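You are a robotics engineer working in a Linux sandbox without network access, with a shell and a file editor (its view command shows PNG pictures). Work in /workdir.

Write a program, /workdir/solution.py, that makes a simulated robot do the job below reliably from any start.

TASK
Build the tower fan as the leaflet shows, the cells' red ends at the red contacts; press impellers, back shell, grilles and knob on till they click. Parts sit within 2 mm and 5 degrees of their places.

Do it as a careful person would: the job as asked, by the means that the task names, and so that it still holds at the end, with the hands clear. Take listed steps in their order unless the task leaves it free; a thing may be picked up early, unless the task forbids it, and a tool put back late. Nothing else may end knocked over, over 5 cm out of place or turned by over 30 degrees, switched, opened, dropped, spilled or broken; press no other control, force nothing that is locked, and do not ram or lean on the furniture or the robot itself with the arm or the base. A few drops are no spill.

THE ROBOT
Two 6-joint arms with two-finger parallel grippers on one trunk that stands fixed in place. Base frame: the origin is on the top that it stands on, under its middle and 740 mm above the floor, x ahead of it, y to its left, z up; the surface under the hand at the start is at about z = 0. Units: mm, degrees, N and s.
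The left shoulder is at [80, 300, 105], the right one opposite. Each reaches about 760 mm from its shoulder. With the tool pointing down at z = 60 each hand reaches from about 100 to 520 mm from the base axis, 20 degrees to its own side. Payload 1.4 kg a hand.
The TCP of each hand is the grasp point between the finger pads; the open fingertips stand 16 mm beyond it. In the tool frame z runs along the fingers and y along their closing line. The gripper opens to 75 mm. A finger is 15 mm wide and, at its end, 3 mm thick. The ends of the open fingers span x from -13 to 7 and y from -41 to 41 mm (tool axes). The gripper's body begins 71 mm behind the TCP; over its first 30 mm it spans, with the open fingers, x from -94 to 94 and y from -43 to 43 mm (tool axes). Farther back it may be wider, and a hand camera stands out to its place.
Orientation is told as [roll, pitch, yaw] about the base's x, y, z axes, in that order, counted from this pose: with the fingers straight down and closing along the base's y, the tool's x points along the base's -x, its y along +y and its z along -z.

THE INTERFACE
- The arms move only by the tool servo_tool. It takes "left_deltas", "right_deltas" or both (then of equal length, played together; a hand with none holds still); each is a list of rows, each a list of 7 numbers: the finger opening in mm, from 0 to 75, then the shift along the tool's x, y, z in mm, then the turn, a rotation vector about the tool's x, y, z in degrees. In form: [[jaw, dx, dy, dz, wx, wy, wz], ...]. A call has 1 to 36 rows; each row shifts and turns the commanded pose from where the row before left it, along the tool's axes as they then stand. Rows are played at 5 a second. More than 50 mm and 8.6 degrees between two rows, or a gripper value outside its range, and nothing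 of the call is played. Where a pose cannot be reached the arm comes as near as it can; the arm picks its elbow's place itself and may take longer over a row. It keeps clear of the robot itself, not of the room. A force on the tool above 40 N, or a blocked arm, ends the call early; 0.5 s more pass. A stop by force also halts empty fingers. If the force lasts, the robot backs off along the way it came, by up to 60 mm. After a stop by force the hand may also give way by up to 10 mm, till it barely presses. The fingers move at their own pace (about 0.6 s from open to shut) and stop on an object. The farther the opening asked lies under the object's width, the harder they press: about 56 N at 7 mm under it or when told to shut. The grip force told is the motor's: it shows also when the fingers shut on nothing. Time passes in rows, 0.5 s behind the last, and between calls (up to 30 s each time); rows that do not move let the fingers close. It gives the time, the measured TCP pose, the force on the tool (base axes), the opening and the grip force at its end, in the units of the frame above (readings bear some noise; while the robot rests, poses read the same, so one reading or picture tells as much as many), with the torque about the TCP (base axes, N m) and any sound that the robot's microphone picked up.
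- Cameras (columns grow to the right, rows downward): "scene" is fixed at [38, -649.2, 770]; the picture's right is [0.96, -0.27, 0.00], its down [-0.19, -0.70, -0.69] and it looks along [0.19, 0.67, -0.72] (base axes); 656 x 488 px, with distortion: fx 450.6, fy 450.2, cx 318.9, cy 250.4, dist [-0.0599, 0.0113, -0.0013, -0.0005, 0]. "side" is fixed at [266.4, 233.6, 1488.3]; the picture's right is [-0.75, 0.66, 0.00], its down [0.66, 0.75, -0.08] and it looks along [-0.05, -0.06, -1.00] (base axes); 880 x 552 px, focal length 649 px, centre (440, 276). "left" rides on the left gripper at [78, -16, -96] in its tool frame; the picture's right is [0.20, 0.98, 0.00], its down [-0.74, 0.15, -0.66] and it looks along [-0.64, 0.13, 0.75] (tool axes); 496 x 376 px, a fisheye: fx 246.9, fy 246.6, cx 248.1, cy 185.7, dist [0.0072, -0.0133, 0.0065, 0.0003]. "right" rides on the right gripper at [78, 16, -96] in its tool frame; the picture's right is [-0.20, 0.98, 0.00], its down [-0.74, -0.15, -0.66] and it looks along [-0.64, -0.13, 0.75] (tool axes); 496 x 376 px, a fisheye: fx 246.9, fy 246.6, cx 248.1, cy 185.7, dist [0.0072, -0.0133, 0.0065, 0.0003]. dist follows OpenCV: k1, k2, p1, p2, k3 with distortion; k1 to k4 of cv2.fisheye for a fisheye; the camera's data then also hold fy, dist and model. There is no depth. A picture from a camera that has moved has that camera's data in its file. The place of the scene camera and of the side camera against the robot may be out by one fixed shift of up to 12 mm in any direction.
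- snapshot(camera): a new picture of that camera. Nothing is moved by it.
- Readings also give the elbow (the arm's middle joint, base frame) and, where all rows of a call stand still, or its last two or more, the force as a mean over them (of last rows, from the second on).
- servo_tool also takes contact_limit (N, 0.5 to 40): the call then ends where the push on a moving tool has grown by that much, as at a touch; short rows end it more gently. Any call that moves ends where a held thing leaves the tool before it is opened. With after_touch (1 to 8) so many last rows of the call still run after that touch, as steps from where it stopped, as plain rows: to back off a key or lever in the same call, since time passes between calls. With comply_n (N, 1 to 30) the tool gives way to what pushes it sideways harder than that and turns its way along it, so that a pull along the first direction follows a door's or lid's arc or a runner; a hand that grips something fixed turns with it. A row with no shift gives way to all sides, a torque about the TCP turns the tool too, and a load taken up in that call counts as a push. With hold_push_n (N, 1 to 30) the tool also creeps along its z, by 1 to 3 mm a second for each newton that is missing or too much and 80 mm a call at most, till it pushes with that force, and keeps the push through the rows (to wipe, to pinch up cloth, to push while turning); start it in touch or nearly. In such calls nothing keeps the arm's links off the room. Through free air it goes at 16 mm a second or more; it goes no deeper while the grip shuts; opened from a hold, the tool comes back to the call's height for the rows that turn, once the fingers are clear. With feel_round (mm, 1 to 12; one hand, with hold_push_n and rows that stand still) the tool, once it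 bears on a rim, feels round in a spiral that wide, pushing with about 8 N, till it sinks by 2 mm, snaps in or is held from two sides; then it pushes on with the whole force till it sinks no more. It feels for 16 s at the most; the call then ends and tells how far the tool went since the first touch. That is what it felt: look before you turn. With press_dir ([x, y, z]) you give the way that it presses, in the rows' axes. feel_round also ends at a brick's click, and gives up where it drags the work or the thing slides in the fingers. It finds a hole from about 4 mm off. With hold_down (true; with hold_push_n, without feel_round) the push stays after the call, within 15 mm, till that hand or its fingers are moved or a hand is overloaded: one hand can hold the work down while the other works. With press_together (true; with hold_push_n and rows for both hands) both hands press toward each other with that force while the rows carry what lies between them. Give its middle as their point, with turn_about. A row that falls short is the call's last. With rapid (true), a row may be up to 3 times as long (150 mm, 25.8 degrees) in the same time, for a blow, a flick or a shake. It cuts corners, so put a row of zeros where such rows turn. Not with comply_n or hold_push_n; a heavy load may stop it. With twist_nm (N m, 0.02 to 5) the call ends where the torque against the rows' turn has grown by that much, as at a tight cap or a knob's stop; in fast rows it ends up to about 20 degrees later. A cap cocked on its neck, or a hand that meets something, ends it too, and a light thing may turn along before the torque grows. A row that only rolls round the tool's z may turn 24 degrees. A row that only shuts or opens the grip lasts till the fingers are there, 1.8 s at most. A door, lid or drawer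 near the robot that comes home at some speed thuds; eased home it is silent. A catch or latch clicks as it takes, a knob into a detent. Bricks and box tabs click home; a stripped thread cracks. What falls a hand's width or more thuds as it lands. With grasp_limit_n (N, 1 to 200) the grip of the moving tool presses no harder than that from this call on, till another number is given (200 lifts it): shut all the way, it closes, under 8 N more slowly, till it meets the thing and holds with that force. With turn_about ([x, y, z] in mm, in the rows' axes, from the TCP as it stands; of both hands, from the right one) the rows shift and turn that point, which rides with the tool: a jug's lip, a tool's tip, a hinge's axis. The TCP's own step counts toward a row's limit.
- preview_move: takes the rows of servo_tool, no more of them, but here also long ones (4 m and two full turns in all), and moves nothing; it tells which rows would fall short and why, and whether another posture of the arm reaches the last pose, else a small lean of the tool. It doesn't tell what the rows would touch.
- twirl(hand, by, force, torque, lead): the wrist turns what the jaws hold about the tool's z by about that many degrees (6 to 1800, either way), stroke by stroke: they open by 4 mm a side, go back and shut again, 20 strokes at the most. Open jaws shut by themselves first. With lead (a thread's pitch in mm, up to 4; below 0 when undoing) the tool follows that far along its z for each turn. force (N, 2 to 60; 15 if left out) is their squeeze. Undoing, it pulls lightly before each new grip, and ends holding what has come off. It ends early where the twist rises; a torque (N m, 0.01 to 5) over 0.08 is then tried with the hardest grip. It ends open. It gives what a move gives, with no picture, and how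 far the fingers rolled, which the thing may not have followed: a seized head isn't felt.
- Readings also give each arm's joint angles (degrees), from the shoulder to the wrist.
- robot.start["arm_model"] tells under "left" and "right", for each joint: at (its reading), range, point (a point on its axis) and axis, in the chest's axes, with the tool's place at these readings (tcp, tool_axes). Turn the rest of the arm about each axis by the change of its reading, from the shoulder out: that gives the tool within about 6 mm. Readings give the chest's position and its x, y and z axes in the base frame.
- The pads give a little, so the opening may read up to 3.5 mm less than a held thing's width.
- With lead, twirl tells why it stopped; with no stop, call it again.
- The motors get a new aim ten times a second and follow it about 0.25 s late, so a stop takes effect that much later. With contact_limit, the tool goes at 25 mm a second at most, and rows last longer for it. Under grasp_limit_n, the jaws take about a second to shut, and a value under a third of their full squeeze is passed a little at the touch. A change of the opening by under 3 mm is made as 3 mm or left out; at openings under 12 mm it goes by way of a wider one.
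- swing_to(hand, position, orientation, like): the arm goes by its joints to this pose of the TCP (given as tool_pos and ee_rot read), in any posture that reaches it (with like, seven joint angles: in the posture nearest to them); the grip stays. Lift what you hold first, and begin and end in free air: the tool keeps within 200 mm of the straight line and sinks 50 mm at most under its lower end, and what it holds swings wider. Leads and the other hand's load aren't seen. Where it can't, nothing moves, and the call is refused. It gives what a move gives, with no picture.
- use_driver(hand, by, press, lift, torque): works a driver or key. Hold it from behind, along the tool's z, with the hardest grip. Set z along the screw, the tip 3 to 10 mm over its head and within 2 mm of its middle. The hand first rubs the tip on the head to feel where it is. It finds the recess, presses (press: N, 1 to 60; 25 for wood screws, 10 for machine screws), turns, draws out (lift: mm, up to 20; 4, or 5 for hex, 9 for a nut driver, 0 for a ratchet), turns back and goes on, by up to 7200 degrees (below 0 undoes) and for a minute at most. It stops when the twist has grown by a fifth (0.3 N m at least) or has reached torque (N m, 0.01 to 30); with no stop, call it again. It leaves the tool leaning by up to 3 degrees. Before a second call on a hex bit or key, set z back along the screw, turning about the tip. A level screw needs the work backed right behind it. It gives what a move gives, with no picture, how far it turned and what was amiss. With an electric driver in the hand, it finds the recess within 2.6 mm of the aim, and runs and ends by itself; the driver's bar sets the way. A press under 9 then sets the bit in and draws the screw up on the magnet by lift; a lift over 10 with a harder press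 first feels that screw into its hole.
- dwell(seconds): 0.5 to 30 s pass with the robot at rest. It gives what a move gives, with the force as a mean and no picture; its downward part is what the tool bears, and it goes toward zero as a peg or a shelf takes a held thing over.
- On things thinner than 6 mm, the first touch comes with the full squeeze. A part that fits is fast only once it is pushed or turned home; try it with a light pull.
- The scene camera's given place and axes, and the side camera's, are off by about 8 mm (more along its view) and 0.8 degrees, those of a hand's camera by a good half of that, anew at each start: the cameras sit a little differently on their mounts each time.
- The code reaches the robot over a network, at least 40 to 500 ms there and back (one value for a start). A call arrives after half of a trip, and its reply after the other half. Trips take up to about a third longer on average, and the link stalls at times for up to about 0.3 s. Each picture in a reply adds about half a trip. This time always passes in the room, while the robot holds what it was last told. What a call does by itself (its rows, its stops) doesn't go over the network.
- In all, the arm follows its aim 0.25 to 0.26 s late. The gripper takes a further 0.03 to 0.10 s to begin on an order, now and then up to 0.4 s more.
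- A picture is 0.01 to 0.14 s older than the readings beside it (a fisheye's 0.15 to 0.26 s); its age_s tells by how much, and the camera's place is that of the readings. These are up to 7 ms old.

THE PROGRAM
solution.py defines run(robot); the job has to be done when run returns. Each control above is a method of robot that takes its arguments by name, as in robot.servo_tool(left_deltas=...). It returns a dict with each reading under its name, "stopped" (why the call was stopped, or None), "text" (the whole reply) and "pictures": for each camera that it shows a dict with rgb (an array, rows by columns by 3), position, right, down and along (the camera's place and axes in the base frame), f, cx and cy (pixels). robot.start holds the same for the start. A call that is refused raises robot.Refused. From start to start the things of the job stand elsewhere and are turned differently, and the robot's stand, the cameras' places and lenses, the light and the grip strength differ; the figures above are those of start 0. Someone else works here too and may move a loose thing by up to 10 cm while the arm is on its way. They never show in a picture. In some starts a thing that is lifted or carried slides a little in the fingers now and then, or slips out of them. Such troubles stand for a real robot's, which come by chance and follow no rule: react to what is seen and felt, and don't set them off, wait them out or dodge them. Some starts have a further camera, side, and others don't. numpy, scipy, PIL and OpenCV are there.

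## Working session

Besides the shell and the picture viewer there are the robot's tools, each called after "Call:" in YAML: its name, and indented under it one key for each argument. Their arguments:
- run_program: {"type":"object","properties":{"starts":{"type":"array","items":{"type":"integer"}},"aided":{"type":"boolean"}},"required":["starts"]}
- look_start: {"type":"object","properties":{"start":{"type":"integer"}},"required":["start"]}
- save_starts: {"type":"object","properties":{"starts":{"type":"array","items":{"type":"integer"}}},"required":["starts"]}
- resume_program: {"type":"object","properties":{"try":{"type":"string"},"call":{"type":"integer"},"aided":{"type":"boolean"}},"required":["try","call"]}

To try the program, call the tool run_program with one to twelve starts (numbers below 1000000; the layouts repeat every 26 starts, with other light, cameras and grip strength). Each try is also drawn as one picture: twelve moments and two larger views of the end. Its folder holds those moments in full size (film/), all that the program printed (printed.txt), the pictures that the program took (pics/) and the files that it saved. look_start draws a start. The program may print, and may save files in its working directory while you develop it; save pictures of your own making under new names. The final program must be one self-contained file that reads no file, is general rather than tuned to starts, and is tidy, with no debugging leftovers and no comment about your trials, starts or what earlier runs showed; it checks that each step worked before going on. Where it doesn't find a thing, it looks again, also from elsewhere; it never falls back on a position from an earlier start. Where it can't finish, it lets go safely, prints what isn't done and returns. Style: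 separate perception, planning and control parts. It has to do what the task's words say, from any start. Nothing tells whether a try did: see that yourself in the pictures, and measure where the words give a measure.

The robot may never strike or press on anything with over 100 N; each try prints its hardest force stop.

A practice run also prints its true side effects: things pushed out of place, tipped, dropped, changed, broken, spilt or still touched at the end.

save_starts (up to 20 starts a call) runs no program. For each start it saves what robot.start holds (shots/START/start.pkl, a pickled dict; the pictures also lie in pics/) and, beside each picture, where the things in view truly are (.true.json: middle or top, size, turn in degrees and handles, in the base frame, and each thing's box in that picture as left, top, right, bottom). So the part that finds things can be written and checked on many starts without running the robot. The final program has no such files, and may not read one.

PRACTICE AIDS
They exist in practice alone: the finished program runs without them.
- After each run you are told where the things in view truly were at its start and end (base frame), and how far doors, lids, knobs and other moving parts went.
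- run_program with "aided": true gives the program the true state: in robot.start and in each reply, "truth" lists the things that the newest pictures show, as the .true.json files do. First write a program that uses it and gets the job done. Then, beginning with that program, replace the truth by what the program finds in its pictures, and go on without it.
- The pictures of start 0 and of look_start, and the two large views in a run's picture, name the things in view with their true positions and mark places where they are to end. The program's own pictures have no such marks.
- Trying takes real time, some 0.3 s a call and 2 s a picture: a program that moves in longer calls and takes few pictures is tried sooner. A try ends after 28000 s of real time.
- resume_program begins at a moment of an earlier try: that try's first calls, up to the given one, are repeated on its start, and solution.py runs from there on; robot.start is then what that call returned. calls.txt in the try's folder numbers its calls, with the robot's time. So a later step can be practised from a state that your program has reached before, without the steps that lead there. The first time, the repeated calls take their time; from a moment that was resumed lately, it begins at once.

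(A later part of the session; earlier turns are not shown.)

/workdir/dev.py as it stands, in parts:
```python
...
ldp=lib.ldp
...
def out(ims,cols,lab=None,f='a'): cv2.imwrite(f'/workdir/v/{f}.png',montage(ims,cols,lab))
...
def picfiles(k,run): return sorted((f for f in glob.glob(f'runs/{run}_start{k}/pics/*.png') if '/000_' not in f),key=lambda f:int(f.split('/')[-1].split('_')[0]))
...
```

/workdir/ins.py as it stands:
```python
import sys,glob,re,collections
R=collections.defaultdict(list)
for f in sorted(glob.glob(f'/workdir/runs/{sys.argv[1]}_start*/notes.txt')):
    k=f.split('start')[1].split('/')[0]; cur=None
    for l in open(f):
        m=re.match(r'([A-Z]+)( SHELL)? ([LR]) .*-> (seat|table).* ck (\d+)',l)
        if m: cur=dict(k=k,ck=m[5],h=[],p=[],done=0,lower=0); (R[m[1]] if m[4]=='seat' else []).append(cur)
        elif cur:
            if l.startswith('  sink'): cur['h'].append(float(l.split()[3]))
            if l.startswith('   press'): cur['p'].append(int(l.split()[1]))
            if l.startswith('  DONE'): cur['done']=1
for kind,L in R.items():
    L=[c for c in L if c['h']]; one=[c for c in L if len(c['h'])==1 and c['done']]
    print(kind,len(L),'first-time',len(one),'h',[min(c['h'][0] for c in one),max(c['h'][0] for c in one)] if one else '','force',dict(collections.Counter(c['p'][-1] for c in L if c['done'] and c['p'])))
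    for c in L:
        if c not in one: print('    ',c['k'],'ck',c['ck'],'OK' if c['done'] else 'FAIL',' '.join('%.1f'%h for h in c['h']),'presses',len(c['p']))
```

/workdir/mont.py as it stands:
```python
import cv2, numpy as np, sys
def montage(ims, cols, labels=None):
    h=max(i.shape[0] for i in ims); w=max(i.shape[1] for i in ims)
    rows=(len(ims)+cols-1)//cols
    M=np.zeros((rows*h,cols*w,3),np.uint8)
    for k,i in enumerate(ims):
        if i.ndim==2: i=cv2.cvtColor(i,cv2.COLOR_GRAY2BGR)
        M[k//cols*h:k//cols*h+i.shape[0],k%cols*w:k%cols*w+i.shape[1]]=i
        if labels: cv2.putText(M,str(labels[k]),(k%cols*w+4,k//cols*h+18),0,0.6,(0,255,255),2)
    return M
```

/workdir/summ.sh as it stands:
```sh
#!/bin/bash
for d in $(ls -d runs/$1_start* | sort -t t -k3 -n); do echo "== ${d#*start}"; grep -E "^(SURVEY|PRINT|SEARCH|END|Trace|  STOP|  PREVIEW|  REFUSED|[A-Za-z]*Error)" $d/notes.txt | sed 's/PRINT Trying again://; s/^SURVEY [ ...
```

Call:
run_program:
  starts: [16,21,24,22,7,10,18,6,4,2,15,1]
  aided: true

```text
start 16: the program ran to its end; ended at 1291 s after 1010 calls; force stops 0; side effects: none; picture: runs/018_start16/film.png
truly, at the start (base frame, mm): tower fan motor middle [243.0, 491.0, 20.0], turned -40.0 degrees; air duct middle [300.0, -264.0, 13.0], turned -45.0 degrees; tower fan motor middle [-33.0, 486.0, 20.0], turned 164.0 degrees; air duct middle [367.0, 66.0, 13.0], turned 9.0 degrees; tower fan motor middle [273.0, 642.0, 20.0], turned 164.0 degrees; air duct middle [230.0, -126.0, 13.0], turned 135.0 degrees; red-tipped cell middle [233.0, 567.0, 9.0], turned 173.0 degrees; red-tipped cell middle [412.0, 537.0, 9.0], turned -49.0 degrees; control board middle [63.0, 127.0, 26.0], turned 43.0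 degrees; impeller middle [301.0, 392.0, 7.0], turned -168.0 degrees; impeller middle [-68.0, 402.0, 7.0], turned -73.0 degrees; impeller middle [106.0, 594.0, 7.0], turned -94.0 degrees; tower fan back shell middle [282.0, 196.0, 21.0], turned -94.0 degrees; speed knob middle [305.0, -61.0, 8.0], turned 163.0 degrees; inlet grille middle [374.0, -127.0, 6.0], turned 109.0 degrees; inlet grille middle [125.0, -36.0, 6.0], turned -139.0 degrees
truly, at the end (base frame, mm): tower fan motor middle [180.0, 147.0, 29.0], turned -177.0 degrees; air duct middle [180.0, 85.0, 50.0], turned 31.0 degrees; tower fan motor middle [180.0, 85.0, 29.0], turned -46.0 degrees; air duct middle [180.0, 209.0, 50.0], turned 53.0 degrees; tower fan motor middle [180.0, 209.0, 29.0], turned 59.0 degrees; air duct middle [180.0, 147.0, 50.0], turned 14.0 degrees; red-tipped cell middle [196.0, 282.0, 30.0], turned -90.0 degrees; red-tipped cell middle [165.0, 282.0, 30.0], turned -90.0 degrees; control board middle [180.0, 340.0, 48.0], turned -90.0 degrees; impeller middle [180.0, 147.0, 49.0], turned 38.0 degrees; impeller middle [180.0, 209.0, 49.0], turned 119.0 degrees; impeller middle [180.0, 85.0, 49.0], turned 101.0 degrees; tower fan back shell middle [180.0, 209.0, 47.0], turned -90.0 degrees; speed knob middle [180.0, 340.0, 72.0], turned -123.0 degrees; inlet grille middle [181.0, 86.0, 70.0], turned 168.0 degrees; inlet grille middle [180.0, 148.0, 70.0], turned -154.0 degrees

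start 21: the program ran to its end; ended at 1421 s after 1036 calls; force stops 0; side effects: none; picture: runs/018_start21/film.png
truly, at the start (base frame, mm): tower fan motor middle [372.0, 568.0, 20.0], turned -83.0 degrees; air duct middle [141.0, 136.0, 13.0], turned 160.0 degrees; tower fan motor middle [146.0, 245.0, 20.0], turned -104.0 degrees; air duct middle [264.0, -102.0, 13.0], turned 119.0 degrees; tower fan motor middle [305.0, 677.0, 20.0], turned 53.0 degrees; air duct middle [319.0, -224.0, 13.0], turned 45.0 degrees; red-tipped cell middle [308.0, 498.0, 9.0], turned -144.0 degrees; red-tipped cell middle [495.0, 507.0, 9.0], turned 164.0 degrees; control board middle [178.0, -58.0, 26.0], turned -93.0 degrees; impeller middle [294.0, 424.0, 7.0], turned 81.0 degrees; impeller middle [136.0, 372.0, 7.0], turned -46.0 degrees; impeller middle [48.0, 555.0, 7.0], turned -123.0 degrees; tower fan back shell middle [378.0, 201.0, 21.0], turned -89.0 degrees; speed knob middle [478.0, 202.0, 8.0], turned 178.0 degrees; inlet grille middle [372.0, -5.0, 6.0], turned -85.0 degrees; inlet grille middle [508.0, -153.0, 6.0], turned 11.0 degrees
truly, at the end (base frame, mm): tower fan motor middle [281.0, 87.0, 29.0], turned 144.0 degrees; air duct middle [280.0, 149.0, 50.0], turned 130.0 degrees; tower fan motor middle [281.0, 211.0, 29.0], turned 165.0 degrees; air duct middle [281.0, 211.0, 50.0], turned 13.0 degrees; air duct middle [281.0, 87.0, 50.0], turned 122.0 degrees; red-tipped cell middle [264.0, 284.0, 30.0], turned -90.0 degrees; red-tipped cell middle [296.0, 284.0, 30.0], turned -90.0 degrees; control board middle [281.0, 342.0, 48.0], turned 90.0 degrees; impeller middle [281.0, 149.0, 49.0], turned -55.0 degrees; impeller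 middle [281.0, 211.0, 49.0], turned 154.0 degrees; impeller middle [281.0, 87.0, 49.0], turned 70.0 degrees; tower fan back shell middle [280.0, 210.0, 47.0], turned -90.0 degrees; speed knob middle [281.0, 342.0, 72.0], turned -17.0 degrees; inlet grille middle [280.0, 211.0, 70.0], turned -130.0 degrees; inlet grille middle [280.0, 87.0, 70.0], turned 85.0 degrees; inlet grille middle [280.0, 149.0, 70.0], turned 46.0 degrees

start 24: the program ran to its end; ended at 1185 s after 994 calls; force stops 0; side effects: none; picture: runs/018_start24/film.png
truly, at the start (base frame, mm): tower fan motor middle [181.0, 566.0, 20.0], turned 108.0 degrees; air duct middle [306.0, -311.0, 13.0], turned -6.0 degrees; tower fan motor middle [153.0, 264.0, 20.0], turned -96.0 degrees; air duct middle [495.0, -196.0, 13.0], turned 98.0 degrees; tower fan motor middle [458.0, 384.0, 20.0], turned -47.0 degrees; air duct middle [221.0, -191.0, 13.0], turned 35.0 degrees; red-tipped cell middle [301.0, 371.0, 17.0], turned -95.0 degrees; red-tipped cell middle [344.0, 367.0, 17.0], turned -95.0 degrees; control board middle [450.0, -117.0, 26.0], turned 39.0 degrees; impeller middle [472.0, 235.0, 7.0], turned -123.0 degrees; impeller middle [141.0, 415.0, 7.0], turned 157.0 degrees; impeller middle [313.0, 464.0, 7.0], turned 125.0 degrees; tower fan back shell middle [392.0, 140.0, 21.0], turned -87.0 degrees; speed knob middle [403.0, -50.0, 8.0], turned -51.0 degrees; inlet grille middle [336.0, -120.0, 6.0], turned 25.0 degrees; inlet grille middle [154.0, -21.0, 6.0], turned 44.0 degrees
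truly, at the end (base frame, mm): tower fan motor middle [281.0, -13.0, 29.0], turned -58.0 degrees; air duct middle [280.0, 50.0, 50.0], turned 84.0 degrees; tower fan motor middle [280.0, 111.0, 29.0], turned 159.0 degrees; air duct middle [280.0, 111.0, 50.0], turned 173.0 degrees; air duct middle [280.0, -13.0, 50.0], turned 99.0 degrees; red-tipped cell middle [296.0, 184.0, 30.0], turned -90.0 degrees; control board middle [280.0, 242.0, 48.0], turned -90.0 degrees; impeller middle [281.0, -13.0, 49.0], turned 154.0 degrees; impeller middle [280.0, 111.0, 49.0], turned 67.0 degrees; impeller middle [280.0, 49.0, 49.0], turned 7.0 degrees; tower fan back shell middle [280.0, 110.0, 47.0], turned -90.0 degrees; speed knob middle [280.0, 242.0, 72.0], turned 10.0 degrees; inlet grille middle [281.0, -13.0, 70.0], turned 85.0 degrees; inlet grille middle [280.0, 111.0, 70.0], turned 30.0 degrees; inlet grille middle [280.0, 49.0, 70.0], turned 25.0 degrees; cell rest middle [323.0, 369.0, 6.0], turned -95.0 degrees

start 22: the program ran to its end; ended at 1266 s after 853 calls; force stops 0; side effects: none; picture: runs/018_start22/film.png
truly, at the start (base frame, mm): tower fan motor middle [601.0, 495.0, 20.0], turned 39.0 degrees; air duct middle [157.0, 249.0, 13.0], turned 78.0 degrees; tower fan motor middle [126.0, 413.0, 20.0], turned 28.0 degrees; air duct middle [357.0, -84.0, 13.0], turned -42.0 degrees; tower fan motor middle [43.0, 562.0, 20.0], turned 142.0 degrees; air duct middle [357.0, -294.0, 13.0], turned -141.0 degrees; red-tipped cell middle [354.0, 547.0, 9.0], turned -96.0 degrees; red-tipped cell middle [441.0, 391.0, 9.0], turned -17.0 degrees; control board middle [314.0, -180.0, 26.0], turned -9.0 degrees; impeller middle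 [229.0, 451.0, 7.0], turned 166.0 degrees; impeller middle [417.0, 537.0, 7.0], turned -114.0 degrees; impeller middle [191.0, 655.0, 7.0], turned 8.0 degrees; tower fan back shell middle [385.0, 183.0, 21.0], turned -88.0 degrees; speed knob middle [146.0, 76.0, 8.0], turned 108.0 degrees; inlet grille middle [124.0, -64.0, 6.0], turned 130.0 degrees; inlet grille middle [246.0, -242.0, 6.0], turned 92.0 degrees
truly, at the end (base frame, mm): tower fan motor middle [280.0, 210.0, 29.0], turned -20.0 degrees; air duct middle [280.0, 149.0, 50.0], turned -26.0 degrees; tower fan motor middle [280.0, 148.0, 29.0], turned -77.0 degrees; air duct middle [280.0, 210.0, 50.0], turned 167.0 degrees; tower fan motor middle [280.0, 86.0, 29.0], turned -38.0 degrees; air duct middle [280.0, 86.0, 50.0], turned -50.0 degrees; red-tipped cell middle [296.0, 283.0, 30.0], turned -90.0 degrees; red-tipped cell middle [265.0, 284.0, 30.0], turned -90.0 degrees; control board middle [281.0, 341.0, 48.0], turned -90.0 degrees; impeller middle [280.0, 210.0, 49.0], turned 30.0 degrees; impeller middle [280.0, 148.0, 49.0], turned 124.0 degrees; impeller middle [280.0, 86.0, 49.0], turned -157.0 degrees; tower fan back shell middle [280.0, 210.0, 47.0], turned -90.0 degrees; speed knob middle [281.0, 341.0, 72.0], turned -86.0 degrees; inlet grille middle [280.0, 148.0, 70.0], turned 116.0 degrees; inlet grille middle [280.0, 210.0, 70.0], turned 77.0 degrees

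start 7: the program ran to its end; ended at 1817 s after 1394 calls; force stops 0; side effects: none; picture: runs/018_start7/film.png
truly, at the start (base frame, mm): tower fan motor middle [255.0, 241.0, 20.0], turned -66.0 degrees; air duct middle [133.0, -584.0, 13.0], turned -121.0 degrees; tower fan motor middle [113.0, 69.0, 20.0], turned 88.0 degrees; air duct middle [354.0, -526.0, 13.0], turned 13.0 degrees; tower fan motor middle [469.0, 173.0, 20.0], turned -147.0 degrees; air duct middle [255.0, -648.0, 13.0], turned 129.0 degrees; red-tipped cell middle [340.0, 56.0, 9.0], turned 2.0 degrees; red-tipped cell middle [587.0, 72.0, 9.0], turned -94.0 degrees; control board middle [439.0, -510.0, 26.0], turned -5.0 degrees; impeller middle [174.0, -14.0, 7.0], turned 134.0 degrees; impeller middle [363.0, 8.0, 7.0], turned -103.0 degrees; impeller middle [383.0, 259.0, 7.0], turned 94.0 degrees; tower fan back shell middle [417.0, -212.0, 21.0], turned -70.0 degrees; speed knob middle [214.0, -575.0, 8.0], turned 63.0 degrees; inlet grille middle [169.0, -263.0, 6.0], turned -127.0 degrees; inlet grille middle [548.0, -510.0, 6.0], turned -171.0 degrees
truly, at the end (base frame, mm): tower fan motor middle [281.0, -251.0, 29.0], turned -96.0 degrees; air duct middle [281.0, -313.0, 50.0], turned -129.0 degrees; tower fan motor middle [281.0, -190.0, 29.0], turned 103.0 degrees; air duct middle [281.0, -189.0, 50.0], turned 133.0 degrees; tower fan motor middle [281.0, -313.0, 29.0], turned 5.0 degrees; air duct middle [280.0, -251.0, 50.0], turned -138.0 degrees; red-tipped cell middle [266.0, -116.0, 30.0], turned -90.0 degrees; red-tipped cell middle [296.0, -116.0, 30.0], turned -89.0 degrees; control board middle [280.0, -58.0, 48.0], turned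 90.0 degrees; impeller middle [281.0, -190.0, 49.0], turned 153.0 degrees; impeller middle [281.0, -313.0, 49.0], turned -129.0 degrees; tower fan back shell middle [281.0, -190.0, 47.0], turned -89.0 degrees; speed knob middle [280.0, -58.0, 72.0], turned 63.0 degrees; inlet grille middle [282.0, -313.0, 70.0], turned 173.0 degrees; inlet grille middle [281.0, -251.0, 70.0], turned -70.0 degrees; inlet grille middle [281.0, -189.0, 70.0], turned -95.0 degrees

start 10: the program ran to its end; ended at 1619 s after 1207 calls; force stops 0; side effects: none; picture: runs/018_start10/film.png
truly, at the start (base frame, mm): tower fan motor middle [340.0, 672.0, 20.0], turned 3.0 degrees; air duct middle [152.0, 197.0, 13.0], turned -156.0 degrees; tower fan motor middle [205.0, 515.0, 20.0], turned 25.0 degrees; air duct middle [248.0, -128.0, 13.0], turned -68.0 degrees; tower fan motor middle [128.0, 613.0, 20.0], turned 31.0 degrees; air duct middle [108.0, -155.0, 13.0], turned 68.0 degrees; red-tipped cell middle [307.0, 548.0, 17.0], turned -85.0 degrees; red-tipped cell middle [558.0, 530.0, 9.0], turned -168.0 degrees; control board middle [342.0, -84.0, 26.0], turned 3.0 degrees; impeller middle [368.0, 450.0, 7.0], turned -37.0 degrees; impeller middle [436.0, 550.0, 7.0], turned -119.0 degrees; impeller middle [403.0, 696.0, 7.0], turned -82.0 degrees; tower fan back shell middle [403.0, 161.0, 21.0], turned -94.0 degrees; speed knob middle [244.0, -220.0, 8.0], turned 109.0 degrees; inlet grille middle [428.0, -161.0, 6.0], turned 173.0 degrees; inlet grille middle [140.0, 36.0, 6.0], turned -143.0 degrees
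truly, at the end (base frame, mm): tower fan motor middle [348.0, 173.0, 23.0], turned -30.0 degrees; air duct middle [353.0, 109.0, 46.0], turned 86.0 degrees; tower fan motor middle [349.0, 112.0, 23.0], turned -129.0 degrees; air duct middle [460.0, 179.0, 13.0], turned -22.0 degrees; tower fan motor middle [349.0, 49.0, 23.0], turned -132.0 degrees; air duct middle [348.0, 49.0, 44.0], turned -22.0 degrees; red-tipped cell middle [335.0, 247.0, 29.0], turned -87.0 degrees; red-tipped cell middle [365.0, 246.0, 29.0], turned -90.0 degrees; control board middle [350.0, 276.0, 31.0], turned 88.0 degrees; impeller middle [349.0, 112.0, 43.0], turned -161.0 degrees; impeller middle [349.0, 49.0, 43.0], turned 98.0 degrees; impeller middle [348.0, 173.0, 43.0], turned 173.0 degrees; tower fan back shell middle [438.0, 157.0, 33.0], turned -90.0 degrees; speed knob middle [244.0, -220.0, 8.0], turned 109.0 degrees; inlet grille middle [428.0, -161.0, 6.0], turned 173.0 degrees; inlet grille middle [140.0, 36.0, 6.0], turned -143.0 degrees

start 18: the program ran to its end; ended at 1909 s after 1437 calls; force stops 1, the hardest at 57 N; side effects: tw shell tipped; picture: runs/018_start18/film.png
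truly, at the start (base frame, mm): tower fan motor middle [158.0, 663.0, 20.0], turned 104.0 degrees; air duct middle [428.0, -284.0, 13.0], turned -1.0 degrees; tower fan motor middle [138.0, 575.0, 20.0], turned -56.0 degrees; air duct middle [250.0, -66.0, 13.0], turned -84.0 degrees; tower fan motor middle [85.0, 429.0, 20.0], turned -109.0 degrees; air duct middle [141.0, -91.0, 13.0], turned 60.0 degrees; red-tipped cell middle [329.0, 482.0, 9.0], turned 150.0 degrees; red-tipped cell middle [425.0, 590.0, 9.0], turned 50.0 degrees; control board middle [356.0, -141.0, 26.0], turned 37.0 degrees; impeller middle [462.0, 366.0, 7.0], turned -110.0 degrees; impeller middle [172.0, 413.0, 7.0], turned -104.0 degrees; impeller middle [337.0, 734.0, 7.0], turned -17.0 degrees; tower fan back shell middle [377.0, 192.0, 21.0], turned -86.0 degrees; speed knob middle [179.0, -226.0, 8.0], turned 52.0 degrees; inlet grille middle [607.0, -63.0, 6.0], turned 118.0 degrees; inlet grille middle [328.0, -56.0, 6.0], turned 1.0 degrees
truly, at the end (base frame, mm): tower fan motor middle [308.0, 86.0, 36.0], turned -94.0 degrees; air duct middle [390.0, 50.0, 13.0], turned 63.0 degrees; tower fan motor middle [303.0, 149.0, 35.0], turned 85.0 degrees; air duct middle [334.0, 205.0, 25.0], turned -91.0 degrees; tower fan motor middle [302.0, 211.0, 35.0], turned 93.0 degrees; air duct middle [338.0, 148.0, 25.0], turned 92.0 degrees; red-tipped cell middle [314.0, 284.0, 15.0], turned -89.0 degrees; red-tipped cell middle [334.0, 300.0, 9.0], turned -77.0 degrees; control board middle [322.0, 342.0, 22.0], turned 91.0 degrees; impeller middle [324.0, 149.0, 33.0], turned 90.0 degrees; impeller middle [329.0, 85.0, 36.0], turned 87.0 degrees; impeller middle [322.0, 211.0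, 34.0], turned -82.0 degrees; tower fan back shell middle [391.0, 202.0, 35.0], turned -85.0 degrees; speed knob middle [179.0, -226.0, 8.0], turned 52.0 degrees; inlet grille middle [607.0, -63.0, 6.0], turned 118.0 degrees; inlet grille middle [328.0, -56.0, 6.0], turned 1.0 degrees

start 6: the program ran to its end; ended at 1085 s after 702 calls; force stops 0; side effects: none; picture: runs/018_start6/film.png
truly, at the start (base frame, mm): tower fan motor middle [333.0, 62.0, 20.0], turned 174.0 degrees; air duct middle [116.0, -451.0, 13.0], turned -26.0 degrees; tower fan motor middle [307.0, 214.0, 20.0], turned -40.0 degrees; air duct middle [159.0, -162.0, 13.0], turned -143.0 degrees; tower fan motor middle [486.0, 211.0, 20.0], turned -95.0 degrees; air duct middle [170.0, -268.0, 13.0], turned 110.0 degrees; red-tipped cell middle [453.0, 117.0, 9.0], turned 17.0 degrees; red-tipped cell middle [561.0, 87.0, 9.0], turned 64.0 degrees; control board middle [334.0, -554.0, 26.0], turned -149.0 degrees; impeller middle [204.0, 49.0, 7.0], turned 106.0 degrees; impeller middle [169.0, 110.0, 7.0], turned 80.0 degrees; impeller middle [44.0, 152.0, 7.0], turned -144.0 degrees; tower fan back shell middle [381.0, -154.0, 21.0], turned -93.0 degrees; speed knob middle [450.0, -112.0, 8.0], turned 109.0 degrees; inlet grille middle [528.0, -480.0, 6.0], turned -106.0 degrees; inlet grille middle [455.0, -385.0, 6.0], turned 23.0 degrees
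truly, at the end (base frame, mm): tower fan motor middle [280.0, -191.0, 29.0], turned -67.0 degrees; air duct middle [279.0, -253.0, 50.0], turned 166.0 degrees; tower fan motor middle [279.0, -253.0, 29.0], turned -86.0 degrees; air duct middle [279.0, -191.0, 50.0], turned 102.0 degrees; tower fan motor middle [279.0, -315.0, 29.0], turned 144.0 degrees; air duct middle [279.0, -315.0, 50.0], turned 48.0 degrees; red-tipped cell middle [265.0, -118.0, 30.0], turned -90.0 degrees; red-tipped cell middle [632.0, 54.0, 9.0], turned 61.0 degrees; control board middle [334.0, -554.0, 26.0], turned -149.0 degrees; impeller middle [280.0, -191.0, 49.0], turned 120.0 degrees; impeller middle [279.0, -253.0, 49.0], turned 95.0 degrees; impeller middle [279.0, -315.0, 49.0], turned 51.0 degrees; tower fan back shell middle [381.0, -154.0, 21.0], turned -93.0 degrees; speed knob middle [450.0, -112.0, 8.0], turned 109.0 degrees; inlet grille middle [528.0, -480.0, 6.0], turned -106.0 degrees; inlet grille middle [455.0, -385.0, 6.0], turned 23.0 degrees

start 4: the program ran to its end; ended at 4227 s after 3687 calls; force stops 0; side effects: none; picture: runs/018_start4/film.png
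truly, at the start (base frame, mm): tower fan motor middle [346.0, 276.0, 20.0], turned 103.0 degrees; air duct middle [157.0, -93.0, 13.0], turned 115.0 degrees; tower fan motor middle [147.0, 2.0, 20.0], turned -156.0 degrees; air duct middle [359.0, -209.0, 13.0], turned -24.0 degrees; tower fan motor middle [235.0, 409.0, 20.0], turned -20.0 degrees; air duct middle [535.0, -349.0, 13.0], turned 174.0 degrees; red-tipped cell middle [439.0, 278.0, 17.0], turned -99.0 degrees; red-tipped cell middle [340.0, 406.0, 9.0], turned 8.0 degrees; control board middle [106.0, -177.0, 26.0], turned 38.0 degrees; impeller middle [467.0, 83.0, 7.0], turned 54.0 degrees; impeller middle [117.0, 194.0, 7.0], turned -54.0 degrees; impeller middle [312.0, 353.0, 7.0], turned 15.0 degrees; tower fan back shell middle [377.0, 18.0, 21.0], turned -88.0 degrees; speed knob middle [462.0, -298.0, 8.0], turned -167.0 degrees; inlet grille middle [410.0, -507.0, 6.0], turned 62.0 degrees; inlet grille middle [268.0, -252.0, 6.0], turned 157.0 degrees
truly, at the end (base frame, mm): tower fan motor middle [281.0, 10.0, 29.0], turned 13.0 degrees; air duct middle [280.0, 10.0, 50.0], turned 103.0 degrees; tower fan motor middle [280.0, -114.0, 29.0], turned -141.0 degrees; air duct middle [280.0, -114.0, 50.0], turned 43.0 degrees; tower fan motor middle [280.0, -52.0, 29.0], turned -141.0 degrees; air duct middle [280.0, -52.0, 50.0], turned 22.0 degrees; red-tipped cell middle [295.0, 83.0, 30.0], turned -90.0 degrees; red-tipped cell middle [265.0, 83.0, 30.0], turned -90.0 degrees; control board middle [282.0, 113.0, 33.0], turned 92.0 degrees; impeller middle [280.0, -52.0, 49.0], turned 67.0 degrees; impeller middle [280.0, -114.0, 49.0], turned 7.0 degrees; impeller middle [281.0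, 10.0, 49.0], turned -136.0 degrees; tower fan back shell middle [280.0, 9.0, 47.0], turned -90.0 degrees; speed knob middle [117.0, -69.0, 8.0], turned -17.0 degrees; inlet grille middle [280.0, 10.0, 70.0], turned -178.0 degrees; inlet grille middle [280.0, -52.0, 70.0], turned -128.0 degrees

start 2: the program ran to its end; ended at 1029 s after 513 calls; force stops 0; side effects: none; picture: runs/018_start2/film.png
truly, at the start (base frame, mm): tower fan motor middle [174.0, 50.0, 20.0], turned -50.0 degrees; air duct middle [304.0, -420.0, 13.0], turned 173.0 degrees; tower fan motor middle [149.0, 631.0, 20.0], turned 79.0 degrees; air duct middle [201.0, -216.0, 13.0], turned -153.0 degrees; tower fan motor middle [410.0, 333.0, 20.0], turned 58.0 degrees; air duct middle [150.0, -104.0, 13.0], turned 72.0 degrees; red-tipped cell middle [329.0, 352.0, 9.0], turned 118.0 degrees; red-tipped cell middle [409.0, 479.0, 9.0], turned 92.0 degrees; control board middle [134.0, -25.0, 26.0], turned 114.0 degrees; impeller middle [154.0, 227.0, 7.0], turned -84.0 degrees; impeller middle [618.0, 383.0, 7.0], turned 93.0 degrees; impeller middle [238.0, 436.0, 7.0], turned 39.0 degrees; tower fan back shell middle [434.0, 83.0, 21.0], turned -91.0 degrees; speed knob middle [508.0, -176.0, 8.0], turned -63.0 degrees; inlet grille middle [424.0, -206.0, 6.0], turned -173.0 degrees; inlet grille middle [334.0, -134.0, 6.0], turned 85.0 degrees
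truly, at the end (base frame, mm): tower fan motor middle [281.0, -14.0, 29.0], turned -80.0 degrees; air duct middle [304.0, -420.0, 13.0], turned 173.0 degrees; tower fan motor middle [280.0, 110.0, 29.0], turned 20.0 degrees; air duct middle [201.0, -216.0, 13.0], turned -153.0 degrees; tower fan motor middle [280.0, 48.0, 29.0], turned -32.0 degrees; air duct middle [150.0, -104.0, 13.0], turned 72.0 degrees; red-tipped cell middle [329.0, 352.0, 9.0], turned 118.0 degrees; red-tipped cell middle [409.0, 479.0, 9.0], turned 92.0 degrees; control board middle [134.0, -25.0, 26.0], turned 114.0 degrees; impeller middle [280.0, 48.0, 49.0], turned -174.0 degrees; impeller middle [618.0, 383.0, 7.0], turned 93.0 degrees; impeller middle [281.0, -14.0, 49.0], turned -96.0 degrees; tower fan back shell middle [434.0, 83.0, 21.0], turned -91.0 degrees; speed knob middle [508.0, -176.0, 8.0], turned -63.0 degrees; inlet grille middle [424.0, -206.0, 6.0], turned -173.0 degrees; inlet grille middle [334.0, -134.0, 6.0], turned 85.0 degrees

start 15: the program ran to its end; ended at 1322 s after 841 calls; force stops 0; side effects: none; picture: runs/018_start15/film.png
truly, at the start (base frame, mm): tower fan motor middle [190.0, 243.0, 20.0], turned 110.0 degrees; air duct middle [400.0, -268.0, 13.0], turned 91.0 degrees; tower fan motor middle [239.0, 532.0, 20.0], turned 95.0 degrees; air duct middle [416.0, -161.0, 13.0], turned -157.0 degrees; tower fan motor middle [175.0, 327.0, 20.0], turned 84.0 degrees; air duct middle [177.0, -345.0, 13.0], turned 15.0 degrees; red-tipped cell middle [346.0, 331.0, 9.0], turned -36.0 degrees; red-tipped cell middle [428.0, 352.0, 9.0], turned 128.0 degrees; control board middle [176.0, -101.0, 26.0], turned 176.0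 degrees; impeller middle [146.0, 90.0, 7.0], turned 26.0 degrees; impeller middle [632.0, 257.0, 7.0], turned -77.0 degrees; impeller middle [300.0, 464.0, 7.0], turned -77.0 degrees; tower fan back shell middle [412.0, 54.0, 21.0], turned 92.0 degrees; speed knob middle [321.0, -457.0, 8.0], turned -99.0 degrees; inlet grille middle [197.0, -466.0, 6.0], turned -180.0 degrees; inlet grille middle [309.0, -340.0, 6.0], turned -148.0 degrees
truly, at the end (base frame, mm): tower fan motor middle [281.0, -53.0, 29.0], turned 4.0 degrees; air duct middle [280.0, -53.0, 50.0], turned -177.0 degrees; tower fan motor middle [281.0, 9.0, 29.0], turned 5.0 degrees; air duct middle [281.0, 9.0, 50.0], turned -80.0 degrees; tower fan motor middle [281.0, -115.0, 29.0], turned 86.0 degrees; air duct middle [281.0, -115.0, 50.0], turned 168.0 degrees; red-tipped cell middle [265.0, 83.0, 30.0], turned -90.0 degrees; red-tipped cell middle [297.0, 82.0, 30.0], turned -90.0 degrees; control board middle [280.0, 140.0, 48.0], turned 90.0 degrees; impeller middle [281.0, -53.0, 49.0], turned 40.0 degrees; impeller middle [281.0, -115.0, 49.0], turned -109.0 degrees; impeller middle [281.0, 9.0, 49.0], turned 155.0 degrees; tower fan back shell middle [281.0, 9.0, 47.0], turned -90.0 degrees; speed knob middle [280.0, 140.0, 72.0], turned -24.0 degrees; inlet grille middle [281.0, -115.0, 70.0], turned -45.0 degrees; inlet grille middle [281.0, -53.0, 70.0], turned -45.0 degrees

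start 1: the program ran to its end; ended at 1351 s after 916 calls; force stops 0; side effects: none; picture: runs/018_start1/film.png
truly, at the start (base frame, mm): tower fan motor middle [121.0, -31.0, 20.0], turned 117.0 degrees; air duct middle [48.0, -460.0, 13.0], turned -143.0 degrees; tower fan motor middle [269.0, 387.0, 20.0], turned 143.0 degrees; air duct middle [2.0, -127.0, 13.0], turned -74.0 degrees; tower fan motor middle [173.0, 303.0, 20.0], turned 160.0 degrees; air duct middle [354.0, -259.0, 13.0], turned 75.0 degrees; red-tipped cell middle [352.0, 201.0, 17.0], turned 100.0 degrees; red-tipped cell middle [466.0, 309.0, 9.0], turned -69.0 degrees; control board middle [344.0, -342.0, 26.0], turned -172.0 degrees; impeller middle [124.0, 165.0, 7.0], turned -2.0 degrees; impeller middle [264.0, 291.0, 7.0], turned 180.0 degrees; impeller middle [364.0, 331.0, 7.0], turned -113.0 degrees; tower fan back shell middle [345.0, -4.0, 21.0], turned 94.0 degrees; speed knob middle [433.0, -494.0, 8.0], turned 3.0 degrees; inlet grille middle [212.0, -304.0, 6.0], turned 162.0 degrees; inlet grille middle [174.0, -447.0, 6.0], turned 16.0 degrees
truly, at the end (base frame, mm): tower fan motor middle [229.0, -163.0, 29.0], turned 163.0 degrees; air duct middle [229.0, -39.0, 50.0], turned 69.0 degrees; tower fan motor middle [229.0, -39.0, 29.0], turned 39.0 degrees; air duct middle [229.0, -162.0, 50.0], turned 16.0 degrees; tower fan motor middle [229.0, -101.0, 29.0], turned 161.0 degrees; air duct middle [229.0, -101.0, 50.0], turned 61.0 degrees; red-tipped cell middle [214.0, 34.0, 30.0], turned -90.0 degrees; red-tipped cell middle [245.0, 34.0, 30.0], turned -90.0 degrees; impeller middle [229.0, -39.0, 49.0], turned -66.0 degrees; impeller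 middle [229.0, -163.0, 49.0], turned 146.0 degrees; impeller middle [229.0, -101.0, 49.0], turned 158.0 degrees; tower fan back shell middle [229.0, -39.0, 47.0], turned -90.0 degrees; speed knob middle [229.0, 92.0, 72.0], turned 123.0 degrees; inlet grille middle [229.0, -101.0, 70.0], turned -64.0 degrees; inlet grille middle [229.0, -163.0, 70.0], turned -178.0 degrees; inlet grille middle [229.0, -39.0, 70.0], turned 6.0 degrees
```

```bash
cd /workdir
./summ.sh 018 130 | grep -v "^END\|SURVEY" | awk '/^==/{c=0} c++<14'
```

```text
== 1
STOP 172 servo_tool {'stopped': 'stopped in row 5 (left hand): the held thing left the tool; the commanded pose is now the measu
STOP 173 swing_to {'stopped': None, 't': 315.0}
the left arm was stopped: stopped in row 5 (left hand): the held thing left the tool; the commanded pose is now the measured one.
2  the right hand does not get down to its place.
PRINT The fan is built.
== 2
the impeller is not where it was.
SEARCH impeller 3 calls
the impeller is not where it was.
SEARCH impeller 3 calls
the impeller is not where it was.
SEARCH impeller 3 calls
the impeller is not where it was.
SEARCH impeller 3 calls
the impeller is not where it was.
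SEARCH impeller 3 calls
the impeller is not where it was.
SEARCH impeller 3 calls
the impeller is not where it was.
== 4
the right hand does not get down to its place.
3  the knob does not go in.
the knob has slid in the fingers.
7  the knob does not go in.
PRINT Not done: a knob could not be built in.
== 6
STOP 393 servo_tool {'stopped': 'stopped in row 8 (right hand): the held thing left the tool; the commanded pose is now the meas
STOP 394 swing_to {'stopped': None, 't': 619.9}
the right arm was stopped: stopped in row 8 (right hand): the held thing left the tool; the commanded pose is now the measured on
the left hand does not get down to its place.
the fingers shut to 0.0 mm on the cell.
no arm can take a cell where it seems to lie.
SEARCH cell 3 calls
no arm can take a cell where it seems to lie.
SEARCH cell 3 calls
no arm can take a cell where it seems to lie.
SEARCH cell 3 calls
no arm can take a cell where it seems to lie.
SEARCH cell 3 calls
== 7
2  the right hand does not get down to its place.
there is less room round the grille than it seemed.
STOP 1031 servo_tool {'stopped': 'stopped in row 28 (left hand): the arm was blocked (arm near the other arm); the commanded pos
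STOP 1032 swing_to {'stopped': None, 't': 1363.8, 'stops so far': 1}
the left arm was stopped: stopped in row 28 (left hand): the arm was blocked (arm near the other arm); the commanded pose is now 
4  the right hand does not get down to its place.
STOP 1334 servo_tool {'stopped': None, 't': 1744.8, 'right hand out of reach, approached as far as the arm can': 'row 1 (row 1: 
STOP 1335 swing_to {'stopped': None, 't': 1745.7, 'stops so far': 1}
the right arm was stopped: right hand out of reach, approached as far as the arm can.
PRINT The fan is built.
== 10
the cell is not where it was.
there is less room round the cell than it seemed.
the cell is not where it was.
SEARCH cell 3 calls
the cell is not where it was.
2  the left hand does not get down to its place.
the back shell is not where it was.
SEARCH back shell 3 calls
2  the left hand does not get down to its place.
the back shell does not go in.
the back shell is not where it was.
SEARCH back shell 3 calls
the back shell is not where it was.
== 15
PRINT The fan is built.
== 16
the impeller is not where it was.
the cell has slid in the fingers.
the fingers shut to 0.0 mm on the cell.
STOP 551 servo_tool {'stopped': 'stopped in row 4 (left hand): the held thing left the tool; the commanded pose is now the measu
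STOP 552 swing_to {'stopped': None, 't': 729.8}
the left arm was stopped: stopped in row 4 (left hand): the held thing left the tool; the commanded pose is now the measured one.
SEARCH cell 3 calls
2  the fingers shut to 0.0 mm on the cell.
STOP 695 servo_tool {'stopped': None, 't': 928.9, 'left hand out of reach, approached as far as the arm can': "row 2 (row 2: the
STOP 696 swing_to {'stopped': None, 't': 929.7}
the left arm was stopped: left hand out of reach, approached as far as the arm can.
PRINT The fan is built.
== 18
the cell does not go in.
STOP 1250 servo_tool {'stopped': 'stopped in row 3 (left hand): the force on the tool passed its limit at 57 N (the readings are
STOP 1251 swing_to {'stopped': None, 't': 1547.1, 'stops so far': '1, the hardest at 57 N'}
the left arm was stopped: stopped in row 3 (left hand): the force on the tool passed its limit at 57 N (the readings are from aft
the back shell is not where it was.
SEARCH back shell 6 calls
the back shell is not where it was.
SEARCH back shell 6 calls
the back shell is not where it was.
SEARCH back shell 6 calls
the back shell is not where it was.
SEARCH back shell 6 calls
the back shell is not where it was.
== 21
PREVIEW 253 lower left hand would fall short: row 3, 4 (row 3: the arm would meet the robot's body; short by 3.0 mm and 0.0 degr
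the robot is in the way of its left arm.
the duct has slid in the fingers.
PRINT The fan is built.
== 22
PRINT The fan is built.
== 24
PRINT The fan is built.
```

```bash
cd /workdir && for d in runs/018_start*; do echo "$d $(tail -1 $d/notes.txt) $(stat -c %y $d/notes.txt | cut -c12-19) $(stat -c %y $(ls $d/ck_* -tr | head -1) | cut -c12-19)"; done; python3 ins.py 018 | cut -c1-150
```

```text
runs/018_start1 END t 1351.00 calls 916 pics 173 cpu 143 14:32:09 13:48:32
runs/018_start10 END t 1618.50 calls 1207 pics 216 cpu 238 14:42:13 13:47:05
runs/018_start15 END t 1321.70 calls 841 pics 177 cpu 148 14:31:40 13:47:26
runs/018_start16 END t 1291.00 calls 1010 pics 203 cpu 202 14:35:19 13:49:05
runs/018_start18 END t 1908.80 calls 1437 pics 251 cpu 233 14:55:00 13:47:03
runs/018_start2 END t 1029.30 calls 513 pics 128 cpu 316 14:17:46 13:48:45
runs/018_start21 END t 1421.10 calls 1036 pics 204 cpu 156 14:38:13 13:48:12
runs/018_start22 END t 1266.30 calls 853 pics 172 cpu 142 14:28:59 13:48:11
runs/018_start24 END t 1185.40 calls 994 pics 195 cpu 142 14:30:35 13:47:46
runs/018_start4 END t 4227.30 calls 3687 pics 595 cpu 248 16:38:10 13:48:28
runs/018_start6 END t 1084.80 calls 702 pics 142 cpu 202 14:20:05 13:46:51
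runs/018_start7 END t 1817.00 calls 1394 pics 235 cpu 249 14:50:49 13:47:09
MOTOR 36 first-time 35 h [-1.04, 0.99] force {5: 36}
     18 ck 115 OK 15.5 15.6 0.8 presses 1
IMPELLER 35 first-time 35 h [0.49, 2.15] force {22: 6, 18: 28, 33: 1}
DUCT 34 first-time 32 h [-1.5, 0.91] force {5: 33}
     21 ck 321 FAIL 1.0 presses 0
     7 ck 376 OK 7.3 2.2 presses 1
CELL 24 first-time 17 h [-0.04, 0.98] force {5: 21}
     16 ck 393 OK 6.2 0.9 presses 1
     16 ck 494 FAIL -2.4 presses 0
     16 ck 658 FAIL 0.8 presses 0
     18 ck 583 FAIL 6.2 9.1 8.0 2.3 2.7 1.8 7.5 2.6 2.7 -5.2 presses 3
     21 ck 499 OK 12.2 9.9 10.5 10.7 10.7 10.9 4.6 8.0 0.1 presses 1
     6 ck 521 OK 11.9 12.1 0.6 presses 1
     7 ck 489 OK 11.8 11.9 0.5 presses 1
BOARD 10 first-time 9 h [-2.03, 0.86] force {5: 10}
     24 ck 571 OK 7.3 5.3 6.0 4.9 6.3 5.3 -1.1 presses 1
BACK 10 first-time 4 h [0.44, 0.94] force {22: 6, 26: 1, 14: 1}
     10 ck 724 FAIL -2.2 -1.3 -3.0 -1.6 0.9 -3.1 -0.8 -1.7 -2.2 24.2 presses 54
     15 ck 593 OK 4.0 4.4 0.6 presses 3
     16 ck 791 OK 3.3 0.7 presses 10
     18 ck 1013 FAIL 4.1 3.6 11.7 5.5 19.7 presses 0
     21 ck 801 OK 3.9 3.8 3.8 3.5 presses 1
     7 ck 693 OK 3.7 0.0 4.6 5.0 4.4 1.6 5.0 4.8 3.5 presses 15
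GRILLE 24 first-time 24 h [-0.3, 1.6] force {22: 22, 18: 2}
KNOB 19 first-time 6 h [0.16, 0.92] force {18: 7}
     1 ck 846 OK 5.6 0.2 presses 2
     4 ck 839 FAIL 0.7 0.0 0.1 -0.3 -0.5 -0.4 -0.5 0.5 0.2 -1.4 presses 54
     4 ck 1099 FAIL -1.1 -0.6 -0.6 0.7 0.6 -0.7 -1.1 -1.0 -1.4 -1.4 presses 54
     4 ck 1336 FAIL -0.8 -0.1 -0.7 -0.7 -0.6 0.6 -0.8 -0.3 -0.4 -1.7 presses 54
     4 ck 1623 FAIL -0.8 presses 0
     4 ck 1658 FAIL 0.8 0.4 0.5 0.3 0.6 0.6 0.5 0.6 0.8 -0.7 presses 54
     4 ck 1908 FAIL -1.0 -1.2 -1.0 0.9 -1.6 -1.9 -1.6 -1.5 0.4 -1.6 presses 54
     4 ck 2202 FAIL -0.3 -0.6 0.2 -0.3 -0.4 -0.8 -0.1 0.7 0.8 -1.0 presses 54
     4 ck 2464 FAIL -1.3 -1.1 0.5 -0.9 -2.5 0.1 -1.1 -1.5 0.4 -3.0 presses 54
     4 ck 2803 FAIL -1.1 0.3 -1.7 -1.4 -0.4 -1.1 -1.5 -1.4 -0.0 -1.4 presses 54
     4 ck 3126 FAIL 0.9 0.7 -0.9 0.9 -1.1 -0.6 0.2 -1.0 -0.3 -1.0 presses 54
     4 ck 3404 FAIL 0.2 -0.2 0.8 1.0 0.2 0.8 0.2 0.4 0.4 -1.7 presses 54
     7 ck 1258 FAIL -1.6 presses 0
```

```bash
cd /workdir && for k in 7 10 4; do echo == $k; awk '/^BACK.*seat/{c=1} /^GRILLE/{c=0} c' runs/018_start$k/notes.txt | grep -E "sink|press|heard|DONE|PRINT|BACK" | head -24 | cut -c1-120; done; for k in 4 10 18; do awk '/^BOARD.*seat/{c=1} /^BACK/{c=0} c' runs/018_start$k/notes.txt | grep -E "sink|DONE|PRINT" | cut -c1-140; done
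```

```text
== 7
BACK SHELL R [417.8 -211.5 0.0] -> seat [0.0 0.0] yaw 180 180 lean 0 roll 0 ease 19 ck 693 t 953
  sink 5 h 3.72 15.05 [-0.3 0.6 3.7 -0.0 0.2 -0.0] [-0.9 -0.2 10.9]
  sink 5 h 0.01 16.15 [1.0 -0.1 0.0 -0.1 -0.2 -0.3] [-0.6 1.2 8.8]
   press 14 dz 0.18 [-1.6 -0.6 16.5]
   press 18 dz 0.04 [-2.8 -1.2 18.8]
   press 22 dz -0.03 [-1.2 -1.2 22.2]
   press 26 dz -1.92 [-1.0 -0.2 26.5]
   press 30 dz -1.77 [-2.9 -0.9 29.8]
   press 33 dz 0.06 [-2.8 -0.2 33.3]
  sink 6 h 4.63 16.53 [-0.1 -0.3 4.6 -0.1 0.1 -0.0] [0.3 1.3 12.1]
  sink 5 h 5.02 16.01 [-0.3 -0.7 5.0 -0.1 -0.1 0.2] [-1.1 0.7 11.0]
  sink 5 h 4.44 19.76 [-0.8 0.3 4.4 0.1 0.2 0.1] [2.0 1.9 9.3]
  sink 7 h 1.56 17.43 [1.8 0.1 1.6 0.1 -0.4 0.1] [0.7 1.1 11.4]
   press 14 dz 0.06 [0.8 1.5 14.6]
   press 18 dz -0.00 [-1.7 -0.2 19.1]
   press 22 dz -0.16 [-0.1 0.9 23.3]
   press 26 dz -2.18 [-0.4 2.7 26.3]
   press 30 dz -1.46 [-1.7 1.7 30.4]
   press 33 dz -0.17 [-0.6 0.3 34.2]
  sink 5 h 5.03 15.79 [-0.3 0.3 5.0 0.1 0.2 -0.1] [-0.6 0.0 12.1]
  sink 6 h 4.82 18.38 [-0.2 -0.3 4.8 -0.0 0.1 -0.1] [-0.9 0.0 11.7]
  sink 6 h 3.50 18.54 [0.7 -0.4 3.5 -0.1 -0.1 0.1] [0.1 -0.9 11.5]
   press 14 dz -0.16 [-0.1 0.8 15.9]
   press 18 dz 0.35 [-2.3 -1.6 18.8]
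== 10
BACK SHELL L [402.3 160.0 0.0] -> seat [0.0 0.0] yaw 0 0 lean 0 roll 0 ease 20 ck 612 t 758
PRINT Trying again: the left hand does not get down to its place.
BACK SHELL L [407.6 157.6 0.0] -> seat [0.0 0.0] yaw 180 180 lean 0 roll 0 ease 19 ck 649 t 794
PRINT Trying again: the back shell is not where it was.
BACK SHELL L [425.0 157.9 0.0] -> seat [0.0 0.0] yaw 180 180 lean 0 roll 0 ease 19 ck 658 t 813
PRINT Trying again: the left hand does not get down to its place.
BACK SHELL L [424.3 157.6 0.0] -> seat [0.0 0.0] yaw 0 0 lean 16 roll 0 ease 13 ck 694 t 845
PRINT Trying again: the left hand does not get down to its place.
BACK SHELL L [435.6 157.3 0.0] -> seat [0.0 0.0] yaw 0 0 lean 0 roll 0 ease 14 ck 724 t 876
  sink 3 h -2.19 15.04 [0.7 0.1 -2.2 -0.1 -0.2 -0.0] [0.9 0.7 0.6]
   press 14 dz -11.68 [1.2 1.2 8.1]
   press 18 dz -1.39 [0.2 0.4 20.1]
   press 22 dz -0.52 [1.1 1.9 23.1]
   press 26 dz -2.26 [1.4 1.0 27.1]
   press 30 dz -1.89 [1.6 1.4 30.6]
   press 33 dz -0.64 [1.6 1.8 34.5]
  sink 3 h -1.32 15.56 [0.3 0.2 -1.3 0.2 -0.2 0.2] [1.0 -1.2 1.7]
   press 14 dz -14.36 [-0.9 2.2 6.5]
   press 18 dz -1.18 [0.8 0.6 19.5]
   press 22 dz -0.57 [-0.2 1.5 23.2]
   press 26 dz -2.59 [-0.6 0.7 25.5]
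   press 30 dz -1.59 [-2.3 2.4 29.3]
   press 33 dz -0.29 [-1.9 2.3 32.3]
  sink 4 h -3.02 18.99 [2.3 -0.4 -3.0 -0.2 -0.3 0.0] [2.7 -3.5 0.7]
== 4
BACK SHELL L [377.2 18.3 0.0] -> seat [0.0 0.0] yaw 0 0 lean 0 roll 0 ease 19 ck 655 t 855
  sink 5 h 0.60 15.32 [1.7 -0.4 0.6 -0.0 -0.3 -0.1] [-1.3 0.4 7.3]
   press 14 dz -1.18 [0.2 0.5 15.0]
   press 18 dz -0.35 [-2.6 5.4 17.1]
    heard snap 696
   press 22 dz -1.50 [-2.6 4.5 20.8]
  DONE 0.94 0.80 [-0.1 -0.2 0.2 -0.4 0.0 0.0] [0.9 0.2 21.2] z[26.0, 69.0] tilt 0 yaw -90.0
  sink 0 h -0.59 -0.59 [-0.9 0.5 -0.6 -0.7 0.2 -0.0] [-2.1 -3.7 -1.4]
  DONE 0.65 1.00 [0.5 -0.6 0.3 0.1 -0.8 -0.2] [1.5 -0.9 25.3] z[22.0, 73.0] tilt 0 yaw 90.0
  sink 2 h 0.18 7.76 [-0.5 1.7 0.2 0.3 -0.0 0.3] [1.1 1.7 3.0]
  DONE 0.23 1.00 [1.0 -0.5 -1.5 -0.2 0.2 1.4] [3.4 -3.5 59.3] z[55.0, 110.0] tilt 7 yaw 91.0
  sink 2 h 0.80 10.99 [0.4 0.7 0.8 0.1 0.1 0.1] [3.6 3.6 1.6]
  DONE 0.68 1.00 [0.2 -0.1 -0.5 0.0 0.3 -0.2] [-1.0 -0.3 25.3] z[22.0, 73.0] tilt 0 yaw 90.0
```

```bash
cd /workdir && cat > seq.py <<'E'
# seq.py RUN K n0 n1 [maxn] [scale]: montage of the hand pictures taken between calls
from dev import *
run,k,a,b=sys.argv[1],sys.argv[2],int(sys.argv[3]),int(sys.argv[4]); mx=int(sys.argv[5]) if len(sys.argv)>5 else 12
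D=ldp(f'runs/{run}_start{k}/log.pkl'); fs=picfiles(k,run)[-len(D['log']):]
S=[(l,f) for l,f in zip(D['log'],fs) if a<=l['n']<=b]
S=[S[int(i)] for i in sorted(set(np.linspace(0,len(S)-1,mx).round()))]
out([cv2.convertScaleAbs(cv2.imread(f)[20:320,60:436],alpha=1.25) for l,f in S],4,[f"{l['n']} {l['tag'][:7]} {l['jaw']}" for l,f in S])
E
awk '/^BOARD/{c=1} /^BACK/{c=0} c' runs/018_start10/notes.txt | grep -vE "trim" | tail -18 | cut -c1-130; python3 seq.py 018 10 575 665
```

```text
   load 565 w 12.90 1.00 0.92 [-0.9 0.3 1.5 0.1 -0.5 -0.2]
   load 568 w 12.90 0.95 0.92 [-0.9 0.3 1.7 0.2 -0.5 -0.2]
   asm 0.98 0.16 [-0.0 0.5 0.2 0.0 0.1 0.0]
  settle 5 [1.8 2.5 1.8 -0.2 -0.0 0.0]
   load 577 w 12.90 0.94 0.91 [-1.5 0.4 2.6 0.2 0.1 -0.4]
   asm 0.97 0.14 [-0.0 0.6 0.0 -0.0 0.1 0.0]
   load 590 w 12.90 0.96 0.92 [-0.8 0.3 1.8 0.2 -0.2 -0.3]
   asm 0.96 0.14 [-0.0 1.0 0.1 -0.0 0.2 0.2]
   load 599 w 12.90 0.96 0.92 [-0.8 0.3 1.8 0.2 -0.1 -0.2]
   asm 0.95 0.14 [-0.0 1.5 0.5 -0.0 0.1 0.1]
   load 601 w 12.90 0.96 0.91 [-0.9 0.4 1.8 0.2 -0.1 -0.2]
   asm 0.95 0.13 [-0.0 0.7 0.3 -0.0 0.1 0.1]
  sink 2 h 0.18 7.76 [-0.5 1.7 0.2 0.3 -0.0 0.3] [1.1 1.7 3.0]
   press 5 dz -1.59 [0.6 1.2 6.4]
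   load 606 w 12.90 0.55 0.92 [0.8 0.4 2.2 0.1 0.1 -0.2]
   asm 0.96 0.16 [0.3 -0.7 0.4 -0.1 0.1 0.0]
   asm 0.44 0.25 [4.0 -0.3 2.5 -0.0 0.4 -0.2]
  DONE 0.23 1.00 [1.0 -0.5 -1.5 -0.2 0.2 1.4] [3.4 -3.5 59.3] z[55.0, 110.0] tilt 7 yaw 91.0
```

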